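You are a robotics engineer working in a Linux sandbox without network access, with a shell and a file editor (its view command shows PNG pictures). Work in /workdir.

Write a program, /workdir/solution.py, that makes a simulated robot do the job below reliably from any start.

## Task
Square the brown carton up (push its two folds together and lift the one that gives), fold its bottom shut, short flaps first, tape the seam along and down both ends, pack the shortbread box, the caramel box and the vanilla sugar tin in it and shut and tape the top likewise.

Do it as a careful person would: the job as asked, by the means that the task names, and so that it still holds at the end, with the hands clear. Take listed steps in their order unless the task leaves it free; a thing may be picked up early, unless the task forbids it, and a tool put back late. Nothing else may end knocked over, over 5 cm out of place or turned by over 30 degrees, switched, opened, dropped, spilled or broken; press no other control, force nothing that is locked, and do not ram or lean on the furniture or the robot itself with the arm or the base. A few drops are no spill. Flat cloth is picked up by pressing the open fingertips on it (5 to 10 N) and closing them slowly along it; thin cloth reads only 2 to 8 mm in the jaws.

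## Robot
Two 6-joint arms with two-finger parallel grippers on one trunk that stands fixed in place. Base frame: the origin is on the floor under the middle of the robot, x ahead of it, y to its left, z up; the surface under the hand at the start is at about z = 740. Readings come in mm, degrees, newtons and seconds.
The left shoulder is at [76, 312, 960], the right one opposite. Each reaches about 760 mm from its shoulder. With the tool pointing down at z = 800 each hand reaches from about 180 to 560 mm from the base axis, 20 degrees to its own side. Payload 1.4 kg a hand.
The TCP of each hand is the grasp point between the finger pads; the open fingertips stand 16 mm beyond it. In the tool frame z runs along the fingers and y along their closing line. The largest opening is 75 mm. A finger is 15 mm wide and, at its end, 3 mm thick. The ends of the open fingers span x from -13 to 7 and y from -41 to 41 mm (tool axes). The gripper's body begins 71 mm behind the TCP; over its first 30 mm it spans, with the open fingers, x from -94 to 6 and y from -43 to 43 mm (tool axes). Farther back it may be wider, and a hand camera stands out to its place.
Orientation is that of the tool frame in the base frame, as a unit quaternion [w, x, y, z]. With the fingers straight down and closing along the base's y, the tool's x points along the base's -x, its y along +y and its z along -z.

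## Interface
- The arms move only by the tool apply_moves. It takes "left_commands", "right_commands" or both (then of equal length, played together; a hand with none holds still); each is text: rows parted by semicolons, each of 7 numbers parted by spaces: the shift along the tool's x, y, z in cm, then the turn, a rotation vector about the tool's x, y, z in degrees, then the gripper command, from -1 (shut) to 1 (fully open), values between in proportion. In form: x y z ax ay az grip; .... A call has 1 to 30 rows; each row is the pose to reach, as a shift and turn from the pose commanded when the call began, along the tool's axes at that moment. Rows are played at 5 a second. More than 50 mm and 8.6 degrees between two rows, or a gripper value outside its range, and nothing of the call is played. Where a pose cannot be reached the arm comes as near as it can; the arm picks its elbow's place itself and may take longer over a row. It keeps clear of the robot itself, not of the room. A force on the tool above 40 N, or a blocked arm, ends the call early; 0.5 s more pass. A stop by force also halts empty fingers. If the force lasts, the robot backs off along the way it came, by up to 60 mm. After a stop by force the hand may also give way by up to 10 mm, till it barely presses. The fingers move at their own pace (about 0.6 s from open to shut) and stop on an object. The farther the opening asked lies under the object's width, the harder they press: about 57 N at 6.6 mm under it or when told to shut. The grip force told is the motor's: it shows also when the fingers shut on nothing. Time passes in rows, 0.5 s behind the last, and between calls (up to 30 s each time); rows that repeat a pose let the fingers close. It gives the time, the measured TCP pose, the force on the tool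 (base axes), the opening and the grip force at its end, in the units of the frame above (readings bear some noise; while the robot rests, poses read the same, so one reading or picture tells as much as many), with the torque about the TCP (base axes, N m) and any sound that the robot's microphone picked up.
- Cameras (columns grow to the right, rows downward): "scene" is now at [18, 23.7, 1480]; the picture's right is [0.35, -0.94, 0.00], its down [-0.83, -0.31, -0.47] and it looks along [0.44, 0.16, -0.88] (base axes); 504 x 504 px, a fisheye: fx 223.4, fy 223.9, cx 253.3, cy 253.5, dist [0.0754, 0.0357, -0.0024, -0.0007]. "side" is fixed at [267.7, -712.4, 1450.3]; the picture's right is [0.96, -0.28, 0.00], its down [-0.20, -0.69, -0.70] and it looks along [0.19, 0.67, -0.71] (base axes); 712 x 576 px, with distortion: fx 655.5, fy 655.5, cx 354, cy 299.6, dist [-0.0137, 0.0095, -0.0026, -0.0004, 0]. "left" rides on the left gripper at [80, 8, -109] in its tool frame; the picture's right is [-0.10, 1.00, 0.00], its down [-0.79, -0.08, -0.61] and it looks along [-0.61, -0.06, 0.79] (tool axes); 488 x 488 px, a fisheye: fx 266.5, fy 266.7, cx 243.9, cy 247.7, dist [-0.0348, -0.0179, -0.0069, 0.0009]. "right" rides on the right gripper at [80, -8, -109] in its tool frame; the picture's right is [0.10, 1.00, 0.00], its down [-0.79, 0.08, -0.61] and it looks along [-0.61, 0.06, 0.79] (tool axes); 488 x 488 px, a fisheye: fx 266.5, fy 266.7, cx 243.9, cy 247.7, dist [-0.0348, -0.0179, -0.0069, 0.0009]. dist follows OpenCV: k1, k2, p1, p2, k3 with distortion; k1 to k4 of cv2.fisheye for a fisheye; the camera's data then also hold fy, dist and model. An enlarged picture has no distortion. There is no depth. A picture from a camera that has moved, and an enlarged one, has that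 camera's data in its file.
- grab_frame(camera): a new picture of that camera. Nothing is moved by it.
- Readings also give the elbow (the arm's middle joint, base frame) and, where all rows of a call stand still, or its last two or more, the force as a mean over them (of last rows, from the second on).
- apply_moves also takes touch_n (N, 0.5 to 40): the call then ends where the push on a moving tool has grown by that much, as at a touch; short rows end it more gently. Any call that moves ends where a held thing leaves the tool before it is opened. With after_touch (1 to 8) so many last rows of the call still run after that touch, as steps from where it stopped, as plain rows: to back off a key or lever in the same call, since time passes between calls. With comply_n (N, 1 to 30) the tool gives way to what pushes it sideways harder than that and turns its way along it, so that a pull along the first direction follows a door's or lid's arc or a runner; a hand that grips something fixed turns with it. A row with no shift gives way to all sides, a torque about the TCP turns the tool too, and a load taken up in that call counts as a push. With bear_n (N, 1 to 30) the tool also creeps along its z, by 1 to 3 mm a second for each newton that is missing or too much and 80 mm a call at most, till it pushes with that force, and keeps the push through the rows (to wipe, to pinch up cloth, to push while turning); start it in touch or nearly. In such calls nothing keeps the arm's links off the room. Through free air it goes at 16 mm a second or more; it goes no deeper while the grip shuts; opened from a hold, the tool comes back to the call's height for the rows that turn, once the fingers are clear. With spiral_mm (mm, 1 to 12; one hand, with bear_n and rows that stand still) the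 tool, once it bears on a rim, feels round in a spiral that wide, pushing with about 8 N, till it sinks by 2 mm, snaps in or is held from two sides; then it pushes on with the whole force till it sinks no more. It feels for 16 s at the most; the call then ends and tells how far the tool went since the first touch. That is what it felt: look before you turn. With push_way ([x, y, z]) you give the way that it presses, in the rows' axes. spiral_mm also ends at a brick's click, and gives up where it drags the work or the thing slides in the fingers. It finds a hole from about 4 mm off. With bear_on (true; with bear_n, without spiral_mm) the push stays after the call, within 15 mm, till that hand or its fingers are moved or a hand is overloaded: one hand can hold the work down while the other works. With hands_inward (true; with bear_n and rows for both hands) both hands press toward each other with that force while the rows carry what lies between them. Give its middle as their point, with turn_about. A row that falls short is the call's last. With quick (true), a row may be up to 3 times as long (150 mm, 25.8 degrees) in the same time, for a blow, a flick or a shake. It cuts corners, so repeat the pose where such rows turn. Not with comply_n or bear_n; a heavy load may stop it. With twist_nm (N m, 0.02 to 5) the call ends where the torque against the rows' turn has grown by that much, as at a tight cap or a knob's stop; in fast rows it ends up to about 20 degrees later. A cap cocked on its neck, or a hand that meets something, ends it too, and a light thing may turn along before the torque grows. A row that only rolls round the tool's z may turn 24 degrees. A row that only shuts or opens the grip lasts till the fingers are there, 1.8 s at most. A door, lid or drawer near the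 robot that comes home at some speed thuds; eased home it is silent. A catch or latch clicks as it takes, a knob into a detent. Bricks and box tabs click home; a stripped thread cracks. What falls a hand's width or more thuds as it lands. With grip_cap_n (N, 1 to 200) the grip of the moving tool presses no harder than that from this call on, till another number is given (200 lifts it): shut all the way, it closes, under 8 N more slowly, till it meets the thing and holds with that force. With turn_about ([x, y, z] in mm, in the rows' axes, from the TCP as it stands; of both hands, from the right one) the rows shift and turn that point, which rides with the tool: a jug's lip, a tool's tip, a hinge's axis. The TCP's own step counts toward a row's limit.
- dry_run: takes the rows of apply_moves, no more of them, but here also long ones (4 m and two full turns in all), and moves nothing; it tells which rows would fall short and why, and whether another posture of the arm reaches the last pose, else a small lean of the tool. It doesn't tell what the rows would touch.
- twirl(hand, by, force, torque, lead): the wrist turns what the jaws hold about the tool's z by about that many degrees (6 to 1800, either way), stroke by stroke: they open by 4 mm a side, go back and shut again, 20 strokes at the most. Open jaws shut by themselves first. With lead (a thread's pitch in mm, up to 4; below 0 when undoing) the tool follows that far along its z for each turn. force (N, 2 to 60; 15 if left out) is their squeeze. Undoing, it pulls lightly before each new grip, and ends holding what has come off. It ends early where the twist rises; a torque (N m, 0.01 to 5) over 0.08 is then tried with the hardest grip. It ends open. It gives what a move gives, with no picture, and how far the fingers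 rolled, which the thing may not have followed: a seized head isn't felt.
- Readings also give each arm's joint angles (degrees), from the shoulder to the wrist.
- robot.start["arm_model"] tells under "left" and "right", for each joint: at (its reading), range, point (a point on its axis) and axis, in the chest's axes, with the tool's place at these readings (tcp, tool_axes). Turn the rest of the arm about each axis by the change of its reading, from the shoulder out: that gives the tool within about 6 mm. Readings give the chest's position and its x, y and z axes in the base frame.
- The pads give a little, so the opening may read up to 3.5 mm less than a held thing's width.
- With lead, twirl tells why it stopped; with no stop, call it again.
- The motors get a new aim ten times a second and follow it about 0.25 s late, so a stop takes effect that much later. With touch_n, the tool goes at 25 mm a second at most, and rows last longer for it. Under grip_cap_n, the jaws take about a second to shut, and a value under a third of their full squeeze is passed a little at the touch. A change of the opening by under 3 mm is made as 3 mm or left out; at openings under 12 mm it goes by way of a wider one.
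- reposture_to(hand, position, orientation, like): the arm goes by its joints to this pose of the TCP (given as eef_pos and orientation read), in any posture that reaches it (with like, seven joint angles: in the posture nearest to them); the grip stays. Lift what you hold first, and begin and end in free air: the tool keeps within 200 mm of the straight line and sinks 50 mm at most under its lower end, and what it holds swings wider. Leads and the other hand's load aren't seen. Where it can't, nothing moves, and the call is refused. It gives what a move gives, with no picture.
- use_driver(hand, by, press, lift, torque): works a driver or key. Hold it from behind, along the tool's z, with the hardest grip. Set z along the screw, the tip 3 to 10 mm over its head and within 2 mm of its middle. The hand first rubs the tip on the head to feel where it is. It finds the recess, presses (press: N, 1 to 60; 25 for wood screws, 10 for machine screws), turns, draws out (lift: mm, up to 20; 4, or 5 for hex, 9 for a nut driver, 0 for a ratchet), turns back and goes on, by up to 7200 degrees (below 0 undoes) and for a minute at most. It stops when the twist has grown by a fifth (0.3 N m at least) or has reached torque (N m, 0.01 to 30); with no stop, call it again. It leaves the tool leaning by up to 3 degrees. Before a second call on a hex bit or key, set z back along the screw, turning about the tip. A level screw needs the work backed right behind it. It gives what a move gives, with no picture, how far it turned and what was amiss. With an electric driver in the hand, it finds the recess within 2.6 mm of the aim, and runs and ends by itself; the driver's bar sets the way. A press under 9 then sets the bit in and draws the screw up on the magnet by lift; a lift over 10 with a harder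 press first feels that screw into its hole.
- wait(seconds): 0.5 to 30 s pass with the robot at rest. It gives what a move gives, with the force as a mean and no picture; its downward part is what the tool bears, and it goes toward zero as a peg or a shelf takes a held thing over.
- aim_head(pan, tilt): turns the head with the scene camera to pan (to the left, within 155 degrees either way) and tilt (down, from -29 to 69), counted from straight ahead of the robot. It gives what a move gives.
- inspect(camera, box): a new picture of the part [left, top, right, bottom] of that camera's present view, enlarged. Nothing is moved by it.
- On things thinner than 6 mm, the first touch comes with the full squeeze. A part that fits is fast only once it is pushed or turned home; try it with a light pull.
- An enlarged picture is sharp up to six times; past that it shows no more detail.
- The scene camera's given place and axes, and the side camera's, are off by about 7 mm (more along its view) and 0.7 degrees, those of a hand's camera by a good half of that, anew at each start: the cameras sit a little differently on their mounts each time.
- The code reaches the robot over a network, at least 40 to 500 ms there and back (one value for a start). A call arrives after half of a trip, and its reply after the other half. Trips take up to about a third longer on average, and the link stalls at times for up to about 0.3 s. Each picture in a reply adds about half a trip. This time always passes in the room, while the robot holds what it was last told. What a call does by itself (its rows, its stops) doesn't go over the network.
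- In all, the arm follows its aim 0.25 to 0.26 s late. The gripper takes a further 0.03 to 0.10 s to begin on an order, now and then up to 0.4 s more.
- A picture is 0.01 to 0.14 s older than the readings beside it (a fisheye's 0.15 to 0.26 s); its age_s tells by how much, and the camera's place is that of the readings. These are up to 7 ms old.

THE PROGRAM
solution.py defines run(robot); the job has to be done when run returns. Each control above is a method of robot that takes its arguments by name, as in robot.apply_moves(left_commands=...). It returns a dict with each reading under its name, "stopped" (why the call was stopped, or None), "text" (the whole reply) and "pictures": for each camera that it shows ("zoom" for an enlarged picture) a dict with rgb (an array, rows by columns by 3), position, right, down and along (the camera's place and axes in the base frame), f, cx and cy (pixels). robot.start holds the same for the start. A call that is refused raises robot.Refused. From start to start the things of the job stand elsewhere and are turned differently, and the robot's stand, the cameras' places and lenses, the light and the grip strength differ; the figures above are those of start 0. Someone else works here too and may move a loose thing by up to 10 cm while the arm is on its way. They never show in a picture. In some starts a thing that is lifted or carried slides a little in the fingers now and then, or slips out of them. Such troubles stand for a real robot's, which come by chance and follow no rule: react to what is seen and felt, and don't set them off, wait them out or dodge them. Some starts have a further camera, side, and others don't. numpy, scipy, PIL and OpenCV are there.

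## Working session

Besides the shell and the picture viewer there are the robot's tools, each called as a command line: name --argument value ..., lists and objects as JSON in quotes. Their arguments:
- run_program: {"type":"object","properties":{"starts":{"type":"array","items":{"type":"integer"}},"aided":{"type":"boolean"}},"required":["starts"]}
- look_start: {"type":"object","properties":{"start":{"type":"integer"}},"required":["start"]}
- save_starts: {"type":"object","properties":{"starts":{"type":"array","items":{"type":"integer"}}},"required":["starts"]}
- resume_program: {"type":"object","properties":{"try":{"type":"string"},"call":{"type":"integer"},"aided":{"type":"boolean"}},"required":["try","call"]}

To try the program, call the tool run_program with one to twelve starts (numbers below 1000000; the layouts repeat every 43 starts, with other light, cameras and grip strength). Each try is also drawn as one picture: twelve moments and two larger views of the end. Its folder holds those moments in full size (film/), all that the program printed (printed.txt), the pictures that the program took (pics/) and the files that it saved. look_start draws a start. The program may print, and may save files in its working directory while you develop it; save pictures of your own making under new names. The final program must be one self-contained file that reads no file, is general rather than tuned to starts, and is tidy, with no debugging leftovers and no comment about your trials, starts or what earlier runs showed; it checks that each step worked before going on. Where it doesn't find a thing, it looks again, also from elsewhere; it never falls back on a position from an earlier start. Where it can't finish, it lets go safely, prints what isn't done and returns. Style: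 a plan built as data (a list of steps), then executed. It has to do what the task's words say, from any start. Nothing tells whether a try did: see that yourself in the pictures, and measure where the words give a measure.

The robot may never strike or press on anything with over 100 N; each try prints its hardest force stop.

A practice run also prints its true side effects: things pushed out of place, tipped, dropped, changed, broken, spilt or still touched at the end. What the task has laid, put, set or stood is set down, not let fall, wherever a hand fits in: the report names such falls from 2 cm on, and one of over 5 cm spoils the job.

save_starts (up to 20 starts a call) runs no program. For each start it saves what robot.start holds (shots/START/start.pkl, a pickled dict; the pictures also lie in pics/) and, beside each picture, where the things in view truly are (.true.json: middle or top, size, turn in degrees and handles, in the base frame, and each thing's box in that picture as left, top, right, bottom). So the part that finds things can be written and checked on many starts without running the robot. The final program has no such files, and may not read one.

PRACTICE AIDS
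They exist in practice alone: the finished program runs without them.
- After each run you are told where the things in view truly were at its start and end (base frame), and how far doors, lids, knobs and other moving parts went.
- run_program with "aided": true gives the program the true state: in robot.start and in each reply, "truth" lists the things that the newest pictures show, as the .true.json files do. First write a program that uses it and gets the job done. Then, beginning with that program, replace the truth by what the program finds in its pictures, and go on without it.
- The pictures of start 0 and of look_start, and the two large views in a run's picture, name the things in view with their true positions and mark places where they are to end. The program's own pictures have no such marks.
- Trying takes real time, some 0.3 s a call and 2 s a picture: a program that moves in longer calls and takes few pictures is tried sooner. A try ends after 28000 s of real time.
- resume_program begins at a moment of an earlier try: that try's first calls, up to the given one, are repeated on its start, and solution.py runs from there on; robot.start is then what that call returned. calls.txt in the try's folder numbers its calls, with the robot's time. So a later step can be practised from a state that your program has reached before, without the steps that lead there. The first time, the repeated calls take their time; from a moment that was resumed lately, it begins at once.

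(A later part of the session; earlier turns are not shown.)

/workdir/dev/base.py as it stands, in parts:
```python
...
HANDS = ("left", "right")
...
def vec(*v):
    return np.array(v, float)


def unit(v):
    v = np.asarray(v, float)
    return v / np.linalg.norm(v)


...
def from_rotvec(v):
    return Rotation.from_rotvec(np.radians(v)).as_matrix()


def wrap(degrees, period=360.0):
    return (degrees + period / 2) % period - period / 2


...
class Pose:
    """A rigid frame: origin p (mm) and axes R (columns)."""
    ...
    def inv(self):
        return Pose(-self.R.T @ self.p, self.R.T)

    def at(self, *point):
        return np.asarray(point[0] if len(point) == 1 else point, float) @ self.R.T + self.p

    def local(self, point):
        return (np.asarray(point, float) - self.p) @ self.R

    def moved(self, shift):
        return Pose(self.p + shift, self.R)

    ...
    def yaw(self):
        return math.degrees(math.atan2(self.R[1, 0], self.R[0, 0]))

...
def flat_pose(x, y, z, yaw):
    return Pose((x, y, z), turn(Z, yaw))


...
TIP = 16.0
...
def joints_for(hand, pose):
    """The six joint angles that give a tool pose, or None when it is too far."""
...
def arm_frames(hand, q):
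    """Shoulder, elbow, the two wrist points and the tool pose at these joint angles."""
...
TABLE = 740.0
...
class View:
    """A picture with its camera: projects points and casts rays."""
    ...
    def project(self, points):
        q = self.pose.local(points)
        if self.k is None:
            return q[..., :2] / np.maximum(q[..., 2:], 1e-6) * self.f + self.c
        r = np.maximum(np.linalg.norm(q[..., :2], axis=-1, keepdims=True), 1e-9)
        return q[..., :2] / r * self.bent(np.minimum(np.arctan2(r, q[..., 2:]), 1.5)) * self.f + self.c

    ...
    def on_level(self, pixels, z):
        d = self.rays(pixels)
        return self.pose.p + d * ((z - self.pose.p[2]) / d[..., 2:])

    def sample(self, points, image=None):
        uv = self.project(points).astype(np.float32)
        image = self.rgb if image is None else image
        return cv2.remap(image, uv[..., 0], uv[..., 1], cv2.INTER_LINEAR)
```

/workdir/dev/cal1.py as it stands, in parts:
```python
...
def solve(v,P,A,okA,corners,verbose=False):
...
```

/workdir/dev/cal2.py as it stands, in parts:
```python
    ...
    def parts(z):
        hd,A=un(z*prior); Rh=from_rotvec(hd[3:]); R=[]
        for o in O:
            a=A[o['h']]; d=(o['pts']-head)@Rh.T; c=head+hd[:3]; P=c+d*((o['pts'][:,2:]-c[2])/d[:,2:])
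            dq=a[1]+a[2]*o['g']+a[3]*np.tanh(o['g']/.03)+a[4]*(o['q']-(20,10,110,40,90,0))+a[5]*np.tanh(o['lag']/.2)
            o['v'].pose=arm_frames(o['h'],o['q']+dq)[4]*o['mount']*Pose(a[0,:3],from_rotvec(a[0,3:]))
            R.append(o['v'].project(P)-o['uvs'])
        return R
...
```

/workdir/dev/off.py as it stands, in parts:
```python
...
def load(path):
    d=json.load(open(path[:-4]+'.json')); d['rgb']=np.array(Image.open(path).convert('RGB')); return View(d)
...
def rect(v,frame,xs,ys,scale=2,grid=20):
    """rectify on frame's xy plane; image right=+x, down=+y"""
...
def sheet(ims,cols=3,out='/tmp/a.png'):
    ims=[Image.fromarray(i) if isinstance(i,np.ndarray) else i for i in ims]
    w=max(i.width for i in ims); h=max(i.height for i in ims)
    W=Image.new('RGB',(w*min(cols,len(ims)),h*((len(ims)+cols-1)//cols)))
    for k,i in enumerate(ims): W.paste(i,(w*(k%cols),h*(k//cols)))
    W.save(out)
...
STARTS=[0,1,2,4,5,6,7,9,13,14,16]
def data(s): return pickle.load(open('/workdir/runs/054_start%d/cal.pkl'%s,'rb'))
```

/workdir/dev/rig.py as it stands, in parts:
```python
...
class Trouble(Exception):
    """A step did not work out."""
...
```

View /tmp/a.png

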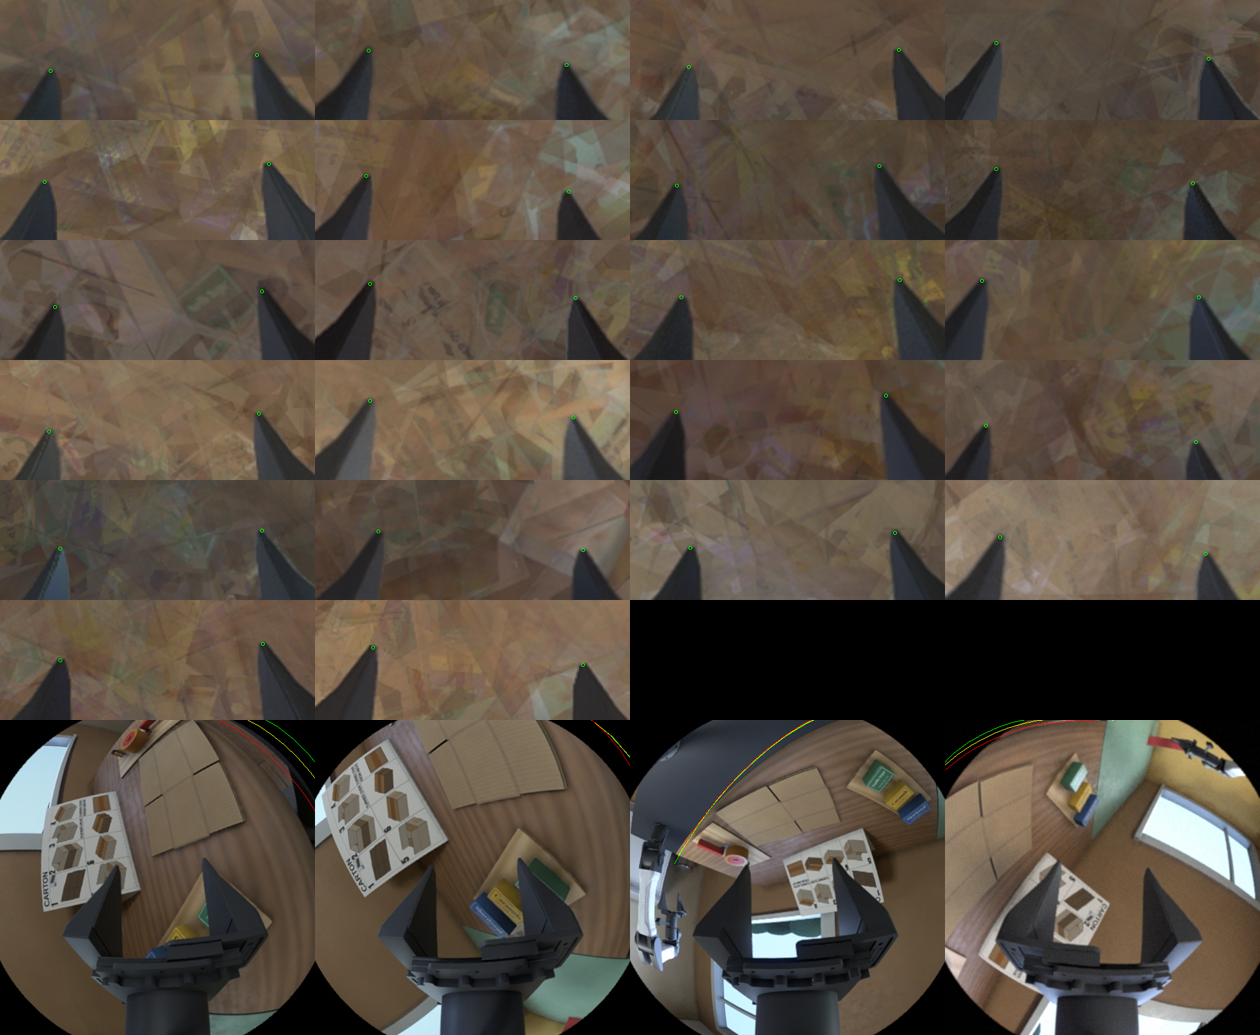

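```bash
cd /workdir/dev; cat > calib.py <<'EOF'


# ---------------------------------------------------------------- calibration

MAP_PITCH, MAP_LEVEL = 1.5, TABLE + 4.0
FINGER_ENDS = np.array([(4.6, -39.0, TIP), (4.6, 39.0, TIP)])


def weight_torques(q):
    """What the arm's own weight asks of the three pitch joints (N m)."""
    upper, fore, hand = np.radians([q[1], q[1] + q[2] - 90, q[1] + q[2] + q[3] - 90])
    wrist = math.cos(hand) * (1.0 + 0.9 * math.sin(math.radians(q[4])))
    elbow = wrist + 5.2 * math.cos(fore) + 1.3 * math.sin(fore)
    return vec(0, elbow + 8.5 * math.sin(upper), elbow, wrist, 0, 0)


class Bias:
    """How an arm and its camera truly lie, compared with what the motors tell."""

    SPREAD = np.r_[1, 1, 1, 3, 3, 3, 0.1, 0.1, 0.3, 4, 4, 4, 0.4, 0.4, 0.4]

    def __init__(self, hand, values=np.zeros(15)):
        self.hand = hand
        self.offsets, self.sag = values[:6], np.r_[0, values[6:9], 0, 0]
        self.mount = Pose(values[9:12], from_rotvec(values[12:]))

    def shifted(self, pose, sign):
        q = joints_for(self.hand, pose)
        if q is None:
            return pose
        error = self.offsets + self.sag * weight_torques(q)
        return arm_frames(self.hand, q + sign * error)[4]

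    def true(self, read):
        return self.shifted(read, 1)

    def read(self, true):
        return self.shifted(true, -1)

    def camera(self, read, told):
        return self.true(read) * read.inv() * told * self.mount


def texture(rgb):
    grey = np.log(rgb.astype(np.float32).mean(2) + 8)
    return cv2.GaussianBlur(grey, (0, 0), 1.0) - cv2.GaussianBlur(grey, (0, 0), 8)


def past_the_hand(view, points):
    """Which points a hand camera sees beside its own gripper."""
    uv = view.project(points) - view.c
    hidden = (uv[..., 1] > 1.2 * np.maximum(np.abs(uv[..., 0]) - 95, 0) - 45) & (np.abs(uv[..., 0]) < 175)
    return view.shows(points) & ~hidden & (np.linalg.norm(uv, axis=-1) < 255)


def finger_ends(views, tool):
    """Where the open fingertips stand in a hand's pictures."""
    warmth = np.percentile([(v.rgb[..., 0] - v.rgb[..., 2].astype(float)) / (v.rgb.sum(2) + 30.0) for v in views],
                           60, axis=0)
    ends = []
    for u, v in np.round(views[0].project(tool.at(FINGER_ENDS))).astype(int):
        patch = cv2.resize(cv2.GaussianBlur(warmth[v - 35:v + 45, u - 35:u + 35], (0, 0), 0.6), None, fx=4, fy=4)
        labels = ndimage.label(patch < np.percentile(patch, (5, 70)).mean())[0]
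        rows, columns = np.nonzero(labels == 1 + np.bincount(labels[-1], minlength=2)[1:].argmax())
        end = vec(columns[rows < rows.min() + 8].mean(), rows.min())
        ends.append((end + 0.5) / 4 - 0.5 + (u - 35, v - 35))
    return np.array(ends)


class TableMap:
    """The table's texture as the head sees it, with marks that the hand cameras can find again."""

    def __init__(self, views):
        self.points = level_grid((200, 800), (-750, 600), MAP_LEVEL, MAP_PITCH)
        self.image = np.zeros(self.points.shape[:2], np.float32)
        seen = np.zeros(self.image.shape, np.uint8)
        for view in views[::-1]:
            shown = ndimage.binary_erosion(view.shows(self.points), iterations=4)
            self.image[shown] = texture(view.sample(self.points))[shown]
            seen[shown] = 1
        mask = cv2.erode(seen, np.ones((25, 25)))
        corners = cv2.goodFeaturesToTrack(self.image, 600, 0.003, 9, mask=mask, blockSize=9)
        self.cells = corners[:, 0, ::-1].astype(int)
        self.marks = self.points[tuple(self.cells.T)]

    def find(self, view, reach, half):
        """Rows of mark number, pixel and the 2 x 2 weights that the mark's texture earns."""
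        image, free = texture(view.sample(self.points)), past_the_hand(view, self.points)
        found = []
        for number, (i, j) in enumerate(self.cells):
            own, wide = (np.s_[i - n:i + n + 1, j - n:j + n + 1] for n in (half, half + reach))
            if image[wide].shape != (2 * (half + reach) + 1,) * 2 or not free[own].all():
                continue
            score = cv2.matchTemplate(image[wide], self.image[own], cv2.TM_CCOEFF_NORMED)
            a, b = np.unravel_index(score.argmax(), score.shape)
            if score[a, b] < 0.7 or min(a, b) == 0 or max(a, b) == 2 * reach:
                continue
            s = score[a - 1:a + 2, b - 1:b + 2].astype(float)
            cross = (s[0, 2] + s[2, 0] - s[0, 0] - s[2, 2]) / 4
            bend = np.array([[-np.diff(s[:, 1], 2)[0], cross], [cross, -np.diff(s[1], 2)[0]]])
            values, axes = np.linalg.eigh(bend)
            if values[0] > 0.003:
                shift = vec(a, b) - reach + np.linalg.solve(bend, vec(s[2, 1] - s[0, 1], s[1, 2] - s[1, 0]) / 2)
                pixel = view.project(self.marks[number] + MAP_PITCH * vec(*shift, 0))
                found.append([number, *pixel, *(np.sqrt(values / values[1])[:, None] * axes.T).ravel()])
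        return np.array(found).reshape(-1, 7)


def calibrate(head_views, shots):
    """Each arm's Bias and the head camera's error, such that all pictures agree on the table.

    A shot is a hand, its pose as read, and its picture.
    """
    table, eye = TableMap(head_views), head_views[0].pose.p
    told = [view.pose for _, _, view in shots]
    spread = np.r_[Bias.SPREAD, Bias.SPREAD, 6, 6, 9, 0.6, 0.6, 0.6]
    ends = {}
    for hand in HANDS:
        own = [shot for shot in shots if shot[0] == hand]
        ends[hand] = own[0][2], own[0][1].inv() * own[0][2].pose, finger_ends([s[2] for s in own], own[0][1])

    def unpack(x):
        left, right, head = np.split(x * spread, (15, 30))
        fix = Pose(eye + head[:3], from_rotvec(head[3:])) * Pose(-eye)
        return {"left": Bias("left", left), "right": Bias("right", right)}, fix

    def place(x):
        biases, fix = unpack(x)
        for (hand, read, view), pose in zip(shots, told):
            view.pose = biases[hand].camera(read, pose)
        return biases, fix

    def misfit(x, heights):
        biases, fix = place(x)
        rays = fix.at(table.marks) - fix.at(eye)
        marks = fix.at(eye) + rays * ((heights - fix.at(eye)[2]) / rays[:, 2])[:, None]
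        gaps = []
        for (_, _, view), rows in zip(shots, found):
            points = marks[rows[:, 0].astype(int)]
            gap = (view.on_level(rows[:, 1:3], points[:, 2:]) - points)[:, :2]
            noise = 0.6 + 0.003 * np.sum((points - view.pose.p) ** 2, 1) / (view.pose.p[2] - TABLE)
            gaps.append(np.einsum("nij,nj->ni", rows[:, 3:].reshape(-1, 2, 2), gap) / noise[:, None])
        for hand, (view, mount, pixels) in ends.items():
            view.pose = mount * biases[hand].mount
            gaps.append((view.project(FINGER_ENDS) - pixels) / 0.4)
        return np.vstack(gaps)

    x, heights = np.zeros(len(spread)), np.full(len(table.marks), MAP_LEVEL)
    for reach, half, scales in ((30, 13, (20, 10, 6, 4, 3, 2)), (20, 10, (6, 4, 3, 2, 1.5, 1, 1, 1))):
        place(x)
        found = [table.find(view, reach, half) for _, _, view in shots]
        number = np.r_[np.concatenate(found)[:, 0].astype(int), np.zeros(4, int)]
        for scale in scales:
            gaps = misfit(x, heights)
            weights = 1 / (1 + np.sum(gaps ** 2, 1) / scale ** 2)
            weights[-4:] = 1
            by_x = np.stack([misfit(x + nudge, heights) - gaps for nudge in np.eye(len(x)) * 0.01], -1) / 0.01
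            by_height = misfit(x, heights + 1) - gaps
            level = np.where((heights > TABLE + 5) & (scale < 2), TABLE + 9.5, TABLE if scale < 2 else MAP_LEVEL)
            pull = 1 / ((2 + scale) ** 2 + (heights - level) ** 2)
            link, own, slope = np.zeros((len(heights), len(x))), pull.copy(), pull * (heights - level)
            np.add.at(link, number, np.einsum("n,ni,nij->nj", weights, by_height, by_x))
            np.add.at(own, number, weights * np.sum(by_height ** 2, 1))
            np.add.at(slope, number, weights * np.sum(by_height * gaps, 1))
            normal = np.eye(len(x)) + np.einsum("n,nij,nik->jk", weights, by_x, by_x) - link.T @ (link / own[:, None])
            step = -np.linalg.solve(normal, x + np.einsum("n,nij,ni->j", weights, by_x, gaps) - link.T @ (slope / own))
            x, heights = x + step, heights - (slope + link @ step) / own
    agreed = np.linalg.norm(misfit(x, heights), axis=1) < 1.5
    counts = [part.sum() for part in np.split(agreed, np.cumsum([len(rows) for rows in found]))]
    for hand in HANDS:
        if sum(n >= 15 for n, shot in zip(counts, shots) if shot[0] == hand) < 4:
            raise Trouble("the %s hand's camera does not recognise the table" % hand)
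    if 'DEBUG' in globals(): DEBUG.update(counts=counts,heights=heights,number=number,agreed=agreed,x=x*spread,table=table,gaps=misfit(x,heights))
    return unpack(x)
EOF
python3 - <<'EOF'
s=open('base.py').read()
s=s.replace('''    def sample(self, points, image=None):
        uv = self.project(points).astype(np.float32)
        image = self.rgb if image is None else image
        return cv2.remap(image, uv[..., 0], uv[..., 1], cv2.INTER_LINEAR)''','''    def shows(self, points):
        uv = self.project(points)
        return np.all((uv > 2) & (uv < vec(*self.rgb.shape[1::-1]) - 3), axis=-1)

    def sample(self, points, image=None):
        uv = self.project(points).astype(np.float32)
        image = self.rgb if image is None else image
        return cv2.remap(image, uv[..., 0], uv[..., 1], cv2.INTER_LINEAR, borderMode=cv2.BORDER_REPLICATE)


def level_grid(xs, ys, z, pitch):
    x, y = np.meshgrid(np.arange(*xs, pitch), np.arange(*ys, pitch), indexing="ij")
    return np.stack([x, y, np.full(x.shape, z)], -1)''')
open('base.py','w').write(s)
EOF
cat > lib.py <<'EOF'
from off import *
import time
DEBUG={}
for f in ['rig.py']+open('/workdir/dev/parts.txt').read().split(): exec(compile(open('/workdir/dev/'+f).read(),f,'exec'))
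EOF
echo calib.py > parts.txt
cat > tcal.py <<'EOF'
import os; os.environ['OMP_NUM_THREADS']='1'; os.environ['OPENBLAS_NUM_THREADS']='1'
from lib import *
from multiprocessing import Pool
def one(s):
    D=data(s); t=time.time()
    b,fix=calibrate([View(v) for v in D['survey']],[(h,Pose(p,R),View(v)) for h,v,p,R in D['hands']])
    x=DEBUG['x']; pickle.dump((x,fix.p,fix.R),open('/workdir/dev/cache/cal%d.pkl'%s,'wb'))
    o='%d t%.0f n%d min%d med%.2f '%(s,time.time()-t,DEBUG['agreed'].sum(),min(DEBUG['counts'][:-1]),np.median(np.linalg.norm(DEBUG['gaps'],axis=1)))
    o+='sag %s %s head %s'%(x[6:9]*10,x[21:24]*10,x[30:])
    for h,p,R in D['touch']: P=Pose(p,R); o+=' %s z %.1f->%.1f'%(h[0],P.at(0,0,16)[2]-740,b[h].true(P).at(0,0,16)[2]-740)
    return o
if __name__=='__main__':
    os.makedirs('cache',exist_ok=True)
    for o in Pool(2).imap(one,STARTS): print(o)
    v=load('/workdir/start0/pics/000_side.png')
    for z in (893,860,830,800): print(z,v.on_level(np.array([(131,112),(134,300),(138,570)]),z)[:,:2].ravel(),18+182*(1480-z)/740)
EOF
time python3 tcal.py
```

```text
0 t7 n901 min11 med0.69 sag [ 0.5 -0.9  3.8] [ 0.3 -0.9  4. ] head [ 5.3  0.8  1.3  0.2  0.4 -0.4] l z 4.9->-3.6 r z -0.2->-4.9
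1 t7 n630 min6 med0.77 sag [ 0.1 -1.2  4.6] [ 0.9 -0.4  1.2] head [ 1.3  2.3 -0.3  0.3  0.6 -0.2] l z 1.0->-2.7 r z -0.8->-2.7
2 t7 n983 min9 med0.66 sag [ 0.4 -0.8  3.1] [ 0.1 -1.3  5.8] head [11.5 12.2 10.9 -0.2  0.7 -1. ] l z 0.0->-2.7 r z 8.9->3.6
4 t7 n1081 min7 med0.73 sag [ 0.9 -0.8  3.3] [-0.2 -1.1  3.1] head [-3.7  6.9 13.  -0.2  1.1 -0.8] l z 6.8->-3.2
5 t7 n606 min8 med0.80 sag [ 0.4 -1.3  4. ] [ 0.  -0.4  2.4] head [ 7.9 10.6 -6.3 -0.4  0.3 -0.3] l z 0.5->-3.6 r z 0.5->-6.4
6 t7 n754 min12 med0.77 sag [-0.1 -1.6  5.1] [ 0.2 -0.1  4.3] head [  4.9   0.9 -19.8   0.1   0.8   0.1] l z 18.1->5.4 r z -0.4->-10.1
7 t7 n917 min20 med0.71 sag [ 0.5 -1.4  4.3] [ 0.2 -1.2  3.5] head [ 0.9  4.8  1.3 -0.   0.6  1.2] l z 1.9->-3.7 r z 0.1->-4.0
9 t7 n769 min5 med0.96 sag [ 0.2 -1.2  3. ] [ 1.1 -0.7  3.9] head [ -5.1 -10.1   8.9   0.3   0.8   0.2] l z 33.2->31.5 r z -0.2->-3.3
13 t6 n690 min3 med0.66 sag [ 0.4 -1.3  4.3] [ 0.4 -0.   2.6] head [ -6.6   2.4 -11.3  -0.3   0.2  -1.1] l z 2.8->-3.7 r z 9.2->0.6
14 t6 n433 min7 med0.82 sag [ 0.5 -0.9  3.1] [-0.2 -0.1  1.8] head [-6.3  0.8  9.5 -0.1  0.5 -1.8] l z -4.4->-3.5 r z -0.8->-4.8
16 t6 n666 min4 med0.65 sag [ 0.5 -0.9  3.6] [ 0.1 -0.5  1.6] head [ 2.6  5.7 -2.  -0.4  0.6 -1.3] l z 4.7->1.2 r z 0.2->-3.0
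893 [ 184.2  332.4  167.  -115.7  154.  -445.3] 162.37027027027028
860 [ 179.3  394.3  161.   -80.3  147.3 -429.4] 170.48648648648648
830 [ 174.8  450.5  155.6  -48.2  141.1 -415.1] 177.86486486486487
800 [ 170.3  506.7  150.2  -16.1  135.  -400.7] 185.24324324324326
real	0m40.901s
user	1m13.564s
sys	0m1.064s
```

```bash
cd /workdir/dev; cat >> lib.py <<'EOF'
def calibrated(s):
    D=data(s); x,p,R=pickle.load(open('/workdir/dev/cache/cal%d.pkl'%s,'rb')); fix=Pose(p,R); D['bias']={'left':Bias('left',x[:15]),'right':Bias('right',x[15:30])}
    def V(d): v=View(d); v.pose=fix*v.pose; return v
    D['scene']=V(D['scene']); D['survey']=[V(v) for v in D['survey']]; D['close']={k:V(v) for k,v in D['close'].items()}
    H=[]
    for h,d,p,R in D['hands']: v=View(d); v.pose=D['bias'][h].camera(Pose(p,R),v.pose); H.append((h,v))
    D['hands']=H; return D
def gunT(D):
    g=D['truth']['red tape gun']; c=vec(*g['centre']); h=vec(*g['handles'][0])-c
    return flat_pose(*c, math.degrees(math.atan2(-h[1],-h[0]))-10.4)
def cartonT(D):
    c=D['truth']['carton']; return flat_pose(c['centre'][0], c['centre'][1], 740, wrap(c['yaw'] + 90, 180))
EOF
cat > t.py <<'EOF'
from lib import *
ims=[]
fl=Pose((0,0,0),np.column_stack([X,-Y,-Z]))
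for s in (0,6,14):
    D=calibrated(s); G=gunT(D)
    ims.append(rect(D['close']['gun'],G.moved(28*Z)*fl,(-170,170),(-80,80),1.5)); 
    ims.append(rect(D['close']['gun'],G.moved(12*Z)*fl,(-170,170),(-80,80),1.5))
    ims.append(Image.fromarray(D['close']['goods'].rgb).resize((300,300)).crop((0,30,300,270)))
    print(G.yaw,D['truth']['red tape gun']['yaw'])
sheet(ims,3,'/tmp/b.png'); ims=[]
for s in (0,6,14):
    D=calibrated(s); ims.append(rect(D['survey'][0],cartonT(D).moved(10*Z)*Pose((0,0,0),np.column_stack([-Y,-X,-Z])),(-140,290),(-150,150),1.18,20))
sheet(ims,3,'/tmp/c.png'); sheet([Image.open('/tmp/b.png'),Image.open('/tmp/c.png')],1); Image.open('/tmp/a.png').crop((0,0,1530,1075)).save('/tmp/a.png')
EOF
python3 t.py
```

```text
-6.786119247996357 -7.0
4.220873988631656 4.0
1.1466905459273227 1.0
```

View /tmp/a.png

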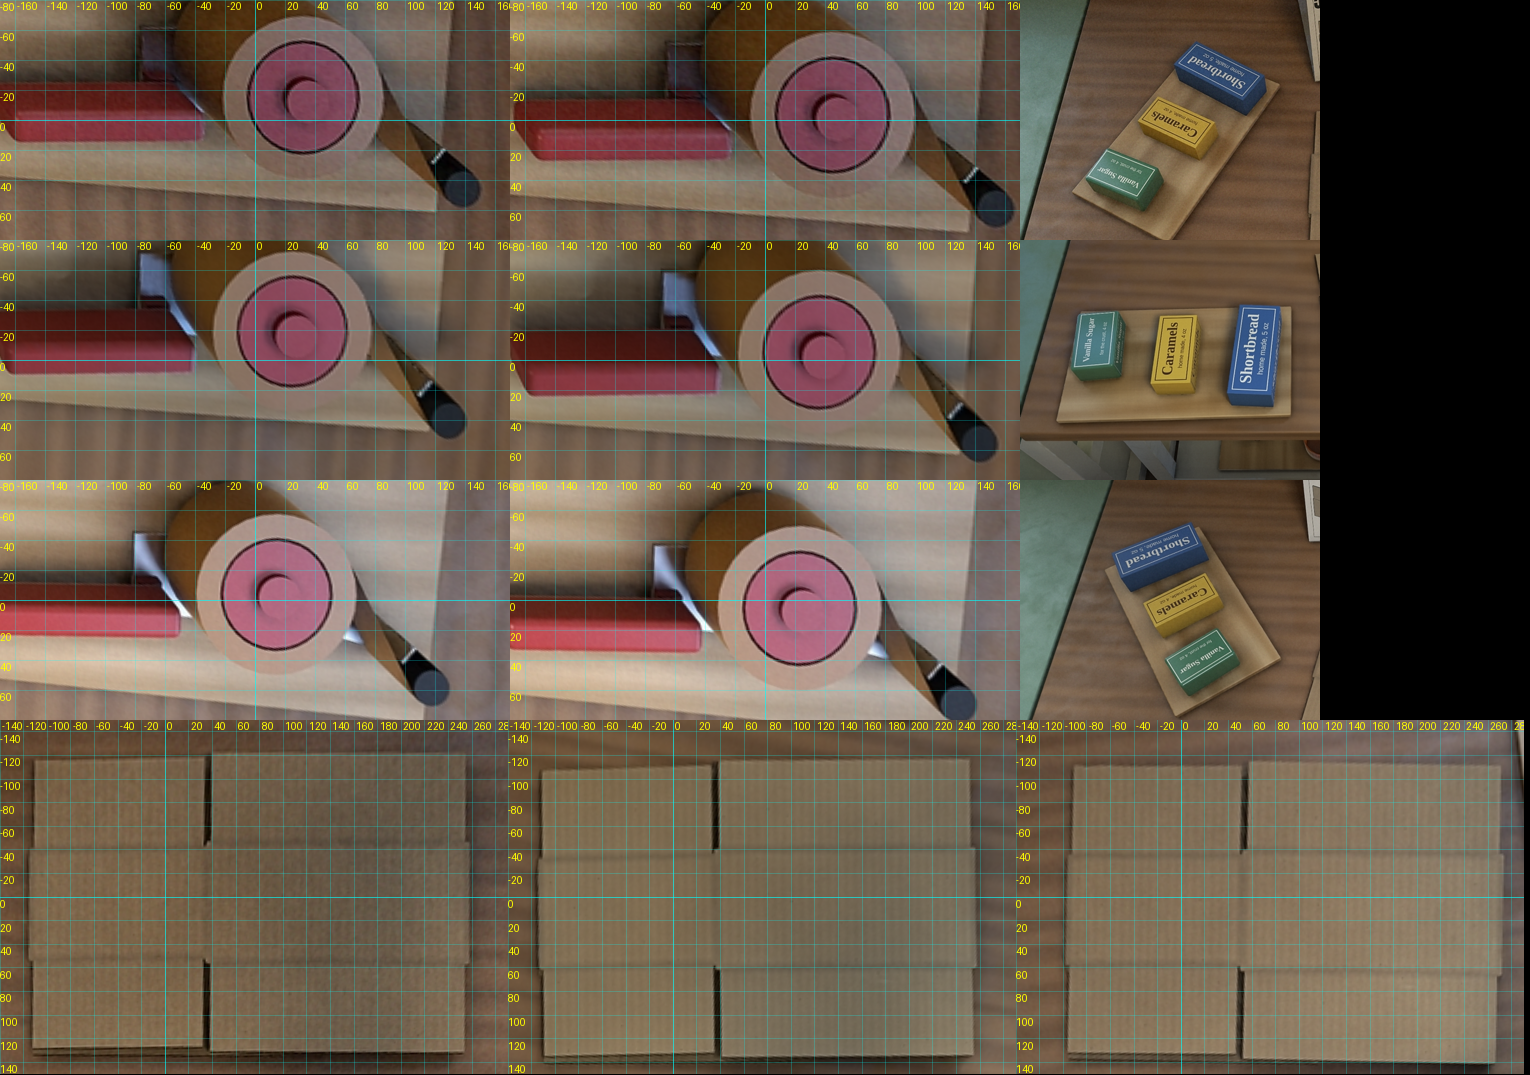

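```bash
cd /workdir/dev; cat > see.py <<'EOF'


# ---------------------------------------------------------------- fitting shapes to pictures

def outline(corner, u, v, pitch=6.0):
    """Points along a rectangle's rim, each with its direction."""
    return np.vstack([line(corner, corner + u, pitch), line(corner + v, corner + u + v, pitch),
                      line(corner, corner + v, pitch), line(corner + u, corner + u + v, pitch)])


def line(a, b, pitch=6.0):
    a, b = vec(*a), vec(*b)
    n = max(2, int(np.linalg.norm(b - a) / pitch))
    return np.hstack([a + (np.arange(n)[:, None] + 0.5) / n * (b - a), np.tile(unit(b - a), (n, 1))])


def ring(centre, radius, pitch=5.0):
    t = np.arange(0, 2 * math.pi, pitch / radius)
    spokes = np.column_stack([np.cos(t), np.sin(t), 0 * t])
    return np.hstack([vec(*centre) + radius * spokes, np.cross(Z, spokes)])


def block(half, centre=(0, 0, 0)):
    """The six faces of a box, each as a corner and two sides."""
    sides = np.diag(2.0 * vec(*half))
    low = vec(*centre) - half
    return [(low + far * sides[i], sides[i - 1], sides[i - 2]) for i in range(3) for far in (0, 1)]


def unhidden(points, eye, panels):
    """Which points an eye sees past opaque rectangles."""
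    seen = np.ones(len(points), bool)
    for corner, u, v in panels:
        normal = unit(np.cross(u, v))
        own, far = (points - corner) @ normal, (eye - corner) @ normal
        hit = points + (eye - points) * (own / (own - far + 1e-9))[:, None] - corner
        a, b = hit @ u / (u @ u), hit @ v / (v @ v)
        seen &= ~((own * far < 0) & (np.abs(own) > 0.5) & (a > 0) & (a < 1) & (b > 0) & (b < 1))
    return seen


class Shape:
    """Edges to look for and the panels that may hide them, in the thing's own frame."""

    def __init__(self, panels=(), wire=None):
        self.panels = list(panels)
        wire = np.vstack([outline(*panel) for panel in self.panels]) if wire is None else wire
        self.wire = wire[np.unique(np.round(wire[:, :3] / 2), axis=0, return_index=True)[1]]

    def seen_from(self, eye):
        return self.wire[unhidden(self.wire[:, :3], eye, self.panels)]


class Edges:
    """How clearly a picture shows an edge of each direction at each pixel, from 0 to 1."""

    BINS = 16

    def __init__(self, view, on_hand=False):
        self.view, self.on_hand = view, on_hand
        r, g, b = cv2.split(np.log(view.rgb.astype(np.float32) + 10))
        layers = [cv2.GaussianBlur((r + g + b) / 3, (0, 0), 0.9)]
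        layers += [cv2.GaussianBlur(c, (0, 0), 1.2) for c in (1.5 * (r - g), 0.8 * (g - b))]
        du, dv = (np.stack([cv2.Sobel(c, cv2.CV_32F, *d) for c in layers]) for d in ((1, 0), (0, 1)))
        along = [np.linalg.norm(du * math.cos(t) + dv * math.sin(t), axis=0)
                 for t in np.arange(self.BINS) * math.pi / self.BINS]
        grain = np.median(along[0])
        self.sharp = []
        for k in range(self.BINS):
            edge = np.maximum(along[k - self.BINS // 2] - along[k] - 0.5 * grain, 0)
            edge = np.maximum(edge - 0.7 * cv2.GaussianBlur(edge, (0, 0), 3), 0)
            self.sharp.append(edge / (edge + 2.5 * grain))
        self.maps = {0: np.array(self.sharp)}

    def spread(self, pixels):
        if pixels not in self.maps:
            disc = cv2.getStructuringElement(cv2.MORPH_ELLIPSE, (2 * pixels + 1,) * 2)
            self.maps[pixels] = np.array([cv2.GaussianBlur(cv2.dilate(cv2.blur(m, (2, 2)), disc), (0, 0), pixels / 2)
                                          for m in self.sharp])
        return self.maps[pixels]

    def at(self, points, directions, slack=0.0):
        """The edges' strength at points, or within so many millimetres of them."""
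        view = self.view
        uv = view.project(points)
        d = view.project(points + directions) - uv
        bins = np.round(np.arctan2(d[..., 1], d[..., 0]) * self.BINS / math.pi) % self.BINS
        pixels = int(round(slack * view.f[0] / np.linalg.norm(points.reshape(-1, 3).mean(0) - view.pose.p)))
        strength = ndimage.map_coordinates(self.spread(pixels), [bins, uv[..., 1], uv[..., 0]], order=int(pixels < 2))
        return strength * past_the_hand(view, points) if self.on_hand else strength

    def score(self, wire, frames, slack=0.0):
        """The mean strength along a wire for each row of x, y, z and yaw."""
        scores = []
        for part in np.array_split(frames, 1 + len(frames) * len(wire) // 300000):
            R = Rotation.from_rotvec(np.radians(part[:, 3:]) * Z).as_matrix().transpose(0, 2, 1)
            scores.append(self.at(wire[:, :3] @ R + part[:, None, :3], wire[:, 3:] @ R, slack).mean(1))
        return np.concatenate(scores)


def lattice(shift, shift_step, swing, swing_step):
    steps = [np.arange(-int(span / step + 0.5), int(span / step + 0.5) + 1) * step
             for span, step in ((shift, shift_step), (shift, shift_step), (0, 1), (swing, swing_step))]
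    return np.stack(np.meshgrid(*steps), -1).reshape(-1, 4)


def fit(edges, shape, guess, shift, swing, step=6.0):
    """The level pose near a guess at which a shape's edges match a picture best, and how well."""
    def wire_at(row):
        return shape.seen_from(flat_pose(*row).local(edges.view.pose.p))

    per_mm = math.degrees(1 / np.percentile(np.linalg.norm(shape.wire[:, :2], axis=1), 80))
    rows = vec(*guess.p, guess.yaw) + lattice(shift, step, swing, step * per_mm)
    wire = wire_at(vec(*guess.p, guess.yaw))
    scores = edges.score(wire[::1 + len(wire) // 90], rows, 0.6 * step)
    results = []
    while len(results) < 6 and scores.max() > 0:
        row = rows[scores.argmax()]
        scores[np.max(np.abs(rows - row) / (1, 1, 1, per_mm), axis=1) < 2.1 * step] = 0
        for fine in (step / 2, step / 4, 0.6):
            near = row + lattice(2 * fine, fine, 2 * fine * per_mm, fine * per_mm)
            found = edges.score(wire_at(row), near, 0.6 * fine * (fine > 2))
            row = near[found.argmax()]
        results.append((found.max(), flat_pose(*row)))
    return max(results, key=lambda result: result[0], default=(0.0, guess))
EOF
cat > things.py <<'EOF'


# ---------------------------------------------------------------- the things

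BOARD_TOP = TABLE + 9.0
GOODS = {"shortbread box": (vec(130, 55, 40), (195, 250), 0.3),
         "caramel box": (vec(100, 50, 35), (34, 56), 0.64),
         "vanilla sugar tin": (vec(85, 55, 38), (115, 185), 0.2)}
FLAT_CARTON = Shape(wire=np.vstack(
    [line((x, a, 10), (x, b, 10)) for x in (-126, 126) for a, b in ((-185, 35), (39, 186))]
    + [line((-126, y, 5), (126, y, 5)) for y in (-185, 186)]
    + [line((x, y, 10), (x + 75, y, 10), 4) for x in (-126, 51) for y in (35, 39)]))
GUN_HUB, GUN_ROLLER = vec(43, 8, 24), vec(143, -52, 0)
GUN = Shape(wire=np.vstack([ring(GUN_HUB, 37.5), ring(GUN_HUB, 54), ring(GUN_ROLLER + 27 * Z, 11, 2),
                            line((-145, -29, 12), (-20, -29, 12)), line((-145, -5, -12), (-20, -5, -12))]))
EOF
echo calib.py see.py things.py > parts.txt
cat > t.py <<'EOF'
from lib import *
def draw(v,shape,P,im=None,c=(0,255,0)):
    im=im or Image.fromarray(v.rgb); d=ImageDraw.Draw(im)
    for u in v.project(P.at(shape.seen_from(P.local(v.pose.p))[:,:3])): d.point(tuple(u+.5),fill=c)
    return im
if __name__=='__main__':
  ims=[]; OUT={}
  for s in STARTS:
    D=data(s); t=time.time(); o=''; R=[]
    v=View(D['survey'][0]); T=cartonT(D).along(0,-75,0); sc,P=fit(Edges(v),FLAT_CARTON,flat_pose(410,-150,740,-5),140,35,8); o+=' carton %.2f %s %.1f'%(sc,(P.p-T.p)[:2],P.yaw-T.yaw); R.append(('c',v,P,T))
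    if s in (0,6): ims.append(draw(v,FLAT_CARTON,P))
    v=View(D['close']['gun']); T=gunT(D); sc,P=fit(Edges(v),GUN,T,40,15,5); o+=' gun %.2f %s %.1f'%(sc,(P.p-T.p)[:2],P.yaw-T.yaw); R.append(('g',v,P,T))
    if s in (0,6): ims.append(draw(v,GUN,P))
    v=View(D['close']['goods']); E=Edges(v); im=None
    for n,(size,hue,sat) in GOODS.items():
        g=D['truth'][n]; T=flat_pose(*g['centre'][:2],749+size[2]/2,g['yaw']); sh=Shape(block(size/2)); sc,P=fit(E,sh,T,30,15,4); o+=' | %.2f %s %.0f'%(sc,(P.p-T.p)[:2],wrap(P.yaw-T.yaw)); im=draw(v,sh,P,im); R.append((n,v,P,T))
    if s in (0,6): ims.append(im)
    print(s,'%.0fs'%(time.time()-t),o); OUT[s]=[(n,v.pose.p,P.p,P.yaw,T.p,T.yaw) for n,v,P,T in R]
  sheet(ims,3); pickle.dump(OUT,open('cache/rawfits.pkl','wb'))
EOF
python3 t.py; sed -n '2,5p' t.py >> lib.py
```

```text
0 1s  carton 0.56 [-1.4  1.4] -0.1 gun 0.65 [0. 0.] 1.1 | 0.73 [-7.  5.] 0 | 0.65 [-8.  4.] 0 | 0.48 [-8.   5.6] 2
1 1s  carton 0.64 [ -1.9 -11.3] 0.2 gun 0.72 [ -9.4 -13.1] 0.5 | 0.85 [-4.6 -9. ] 0 | 0.83 [-4. -8.] 0 | 0.54 [-4. -9.] 0
2 1s  carton 0.69 [ 5.2 -4. ] 1.6 gun 0.82 [4.4 3.8] 1.6 | 0.81 [ 0.4 -1.6] 1 | 0.77 [ 1.4 -2.4] 1 | 0.59 [ 1.  -4.4] 1
4 1s  carton 0.54 [ 3.3 -5.4] -0.9 gun 0.71 [-5.  -2.5] 0.8 | 0.64 [ 0.  -5.6] -1 | 0.53 [ 1. -6.] -0 | 0.40 [ 2.4 -3. ] -0
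5 1s  carton 0.61 [ 2.1 -7.9] -0.4 gun 0.71 [ -6.9 -10.6] 0.0 | 0.87 [ 4.  -2.6] 0 | 0.79 [ 3. -4.] -1 | 0.71 [ 1.6 -5.4] 0
6 1s  carton 0.48 [ 7.6 -6.3] -0.4 gun 0.67 [  8.8 -18.8] 1.1 | 0.79 [3.4 1.6] 0 | 0.64 [3.  4.4] 0 | 0.77 [6. 7.] 1
7 1s  carton 0.65 [11.8 -7.4] -0.5 gun 0.75 [ 6.9 -9.4] -0.0 | 0.88 [11.4 -6. ] -0 | 0.77 [11.6 -5.4] -0 | 0.59 [ 9.4 -6.6] -1
9 1s  carton 0.51 [4.5 1.1] -0.0 gun 0.68 [-5.1  5.6] -0.3 | 0.68 [ 0.4 -3.4] 0 | 0.60 [ 2. -2.] 0 | 0.48 [-25.   8.] -5
13 1s  carton 0.57 [10.6 -2. ] -0.1 gun 0.70 [10.  -6.2] 1.1 | 0.86 [9.  7.4] 1 | 0.83 [8. 6.] 0 | 0.73 [6.6 5.4] 0
14 1s  carton 0.56 [-1.4  0.8] 0.9 gun 0.74 [-5.6  8.1] 1.1 | 0.77 [-9.6 -1.4] 0 | 0.70 [-8.  -1.4] 1 | 0.56 [-4.  0.] 1
16 1s  carton 0.67 [-1.2 -2. ] 1.3 gun 0.80 [-3.8 -3.1] 1.4 | 0.81 [-2.6  1. ] 0 | 0.76 [-2.  1.] -1 | 0.62 [-2.4  0.4] 0
```

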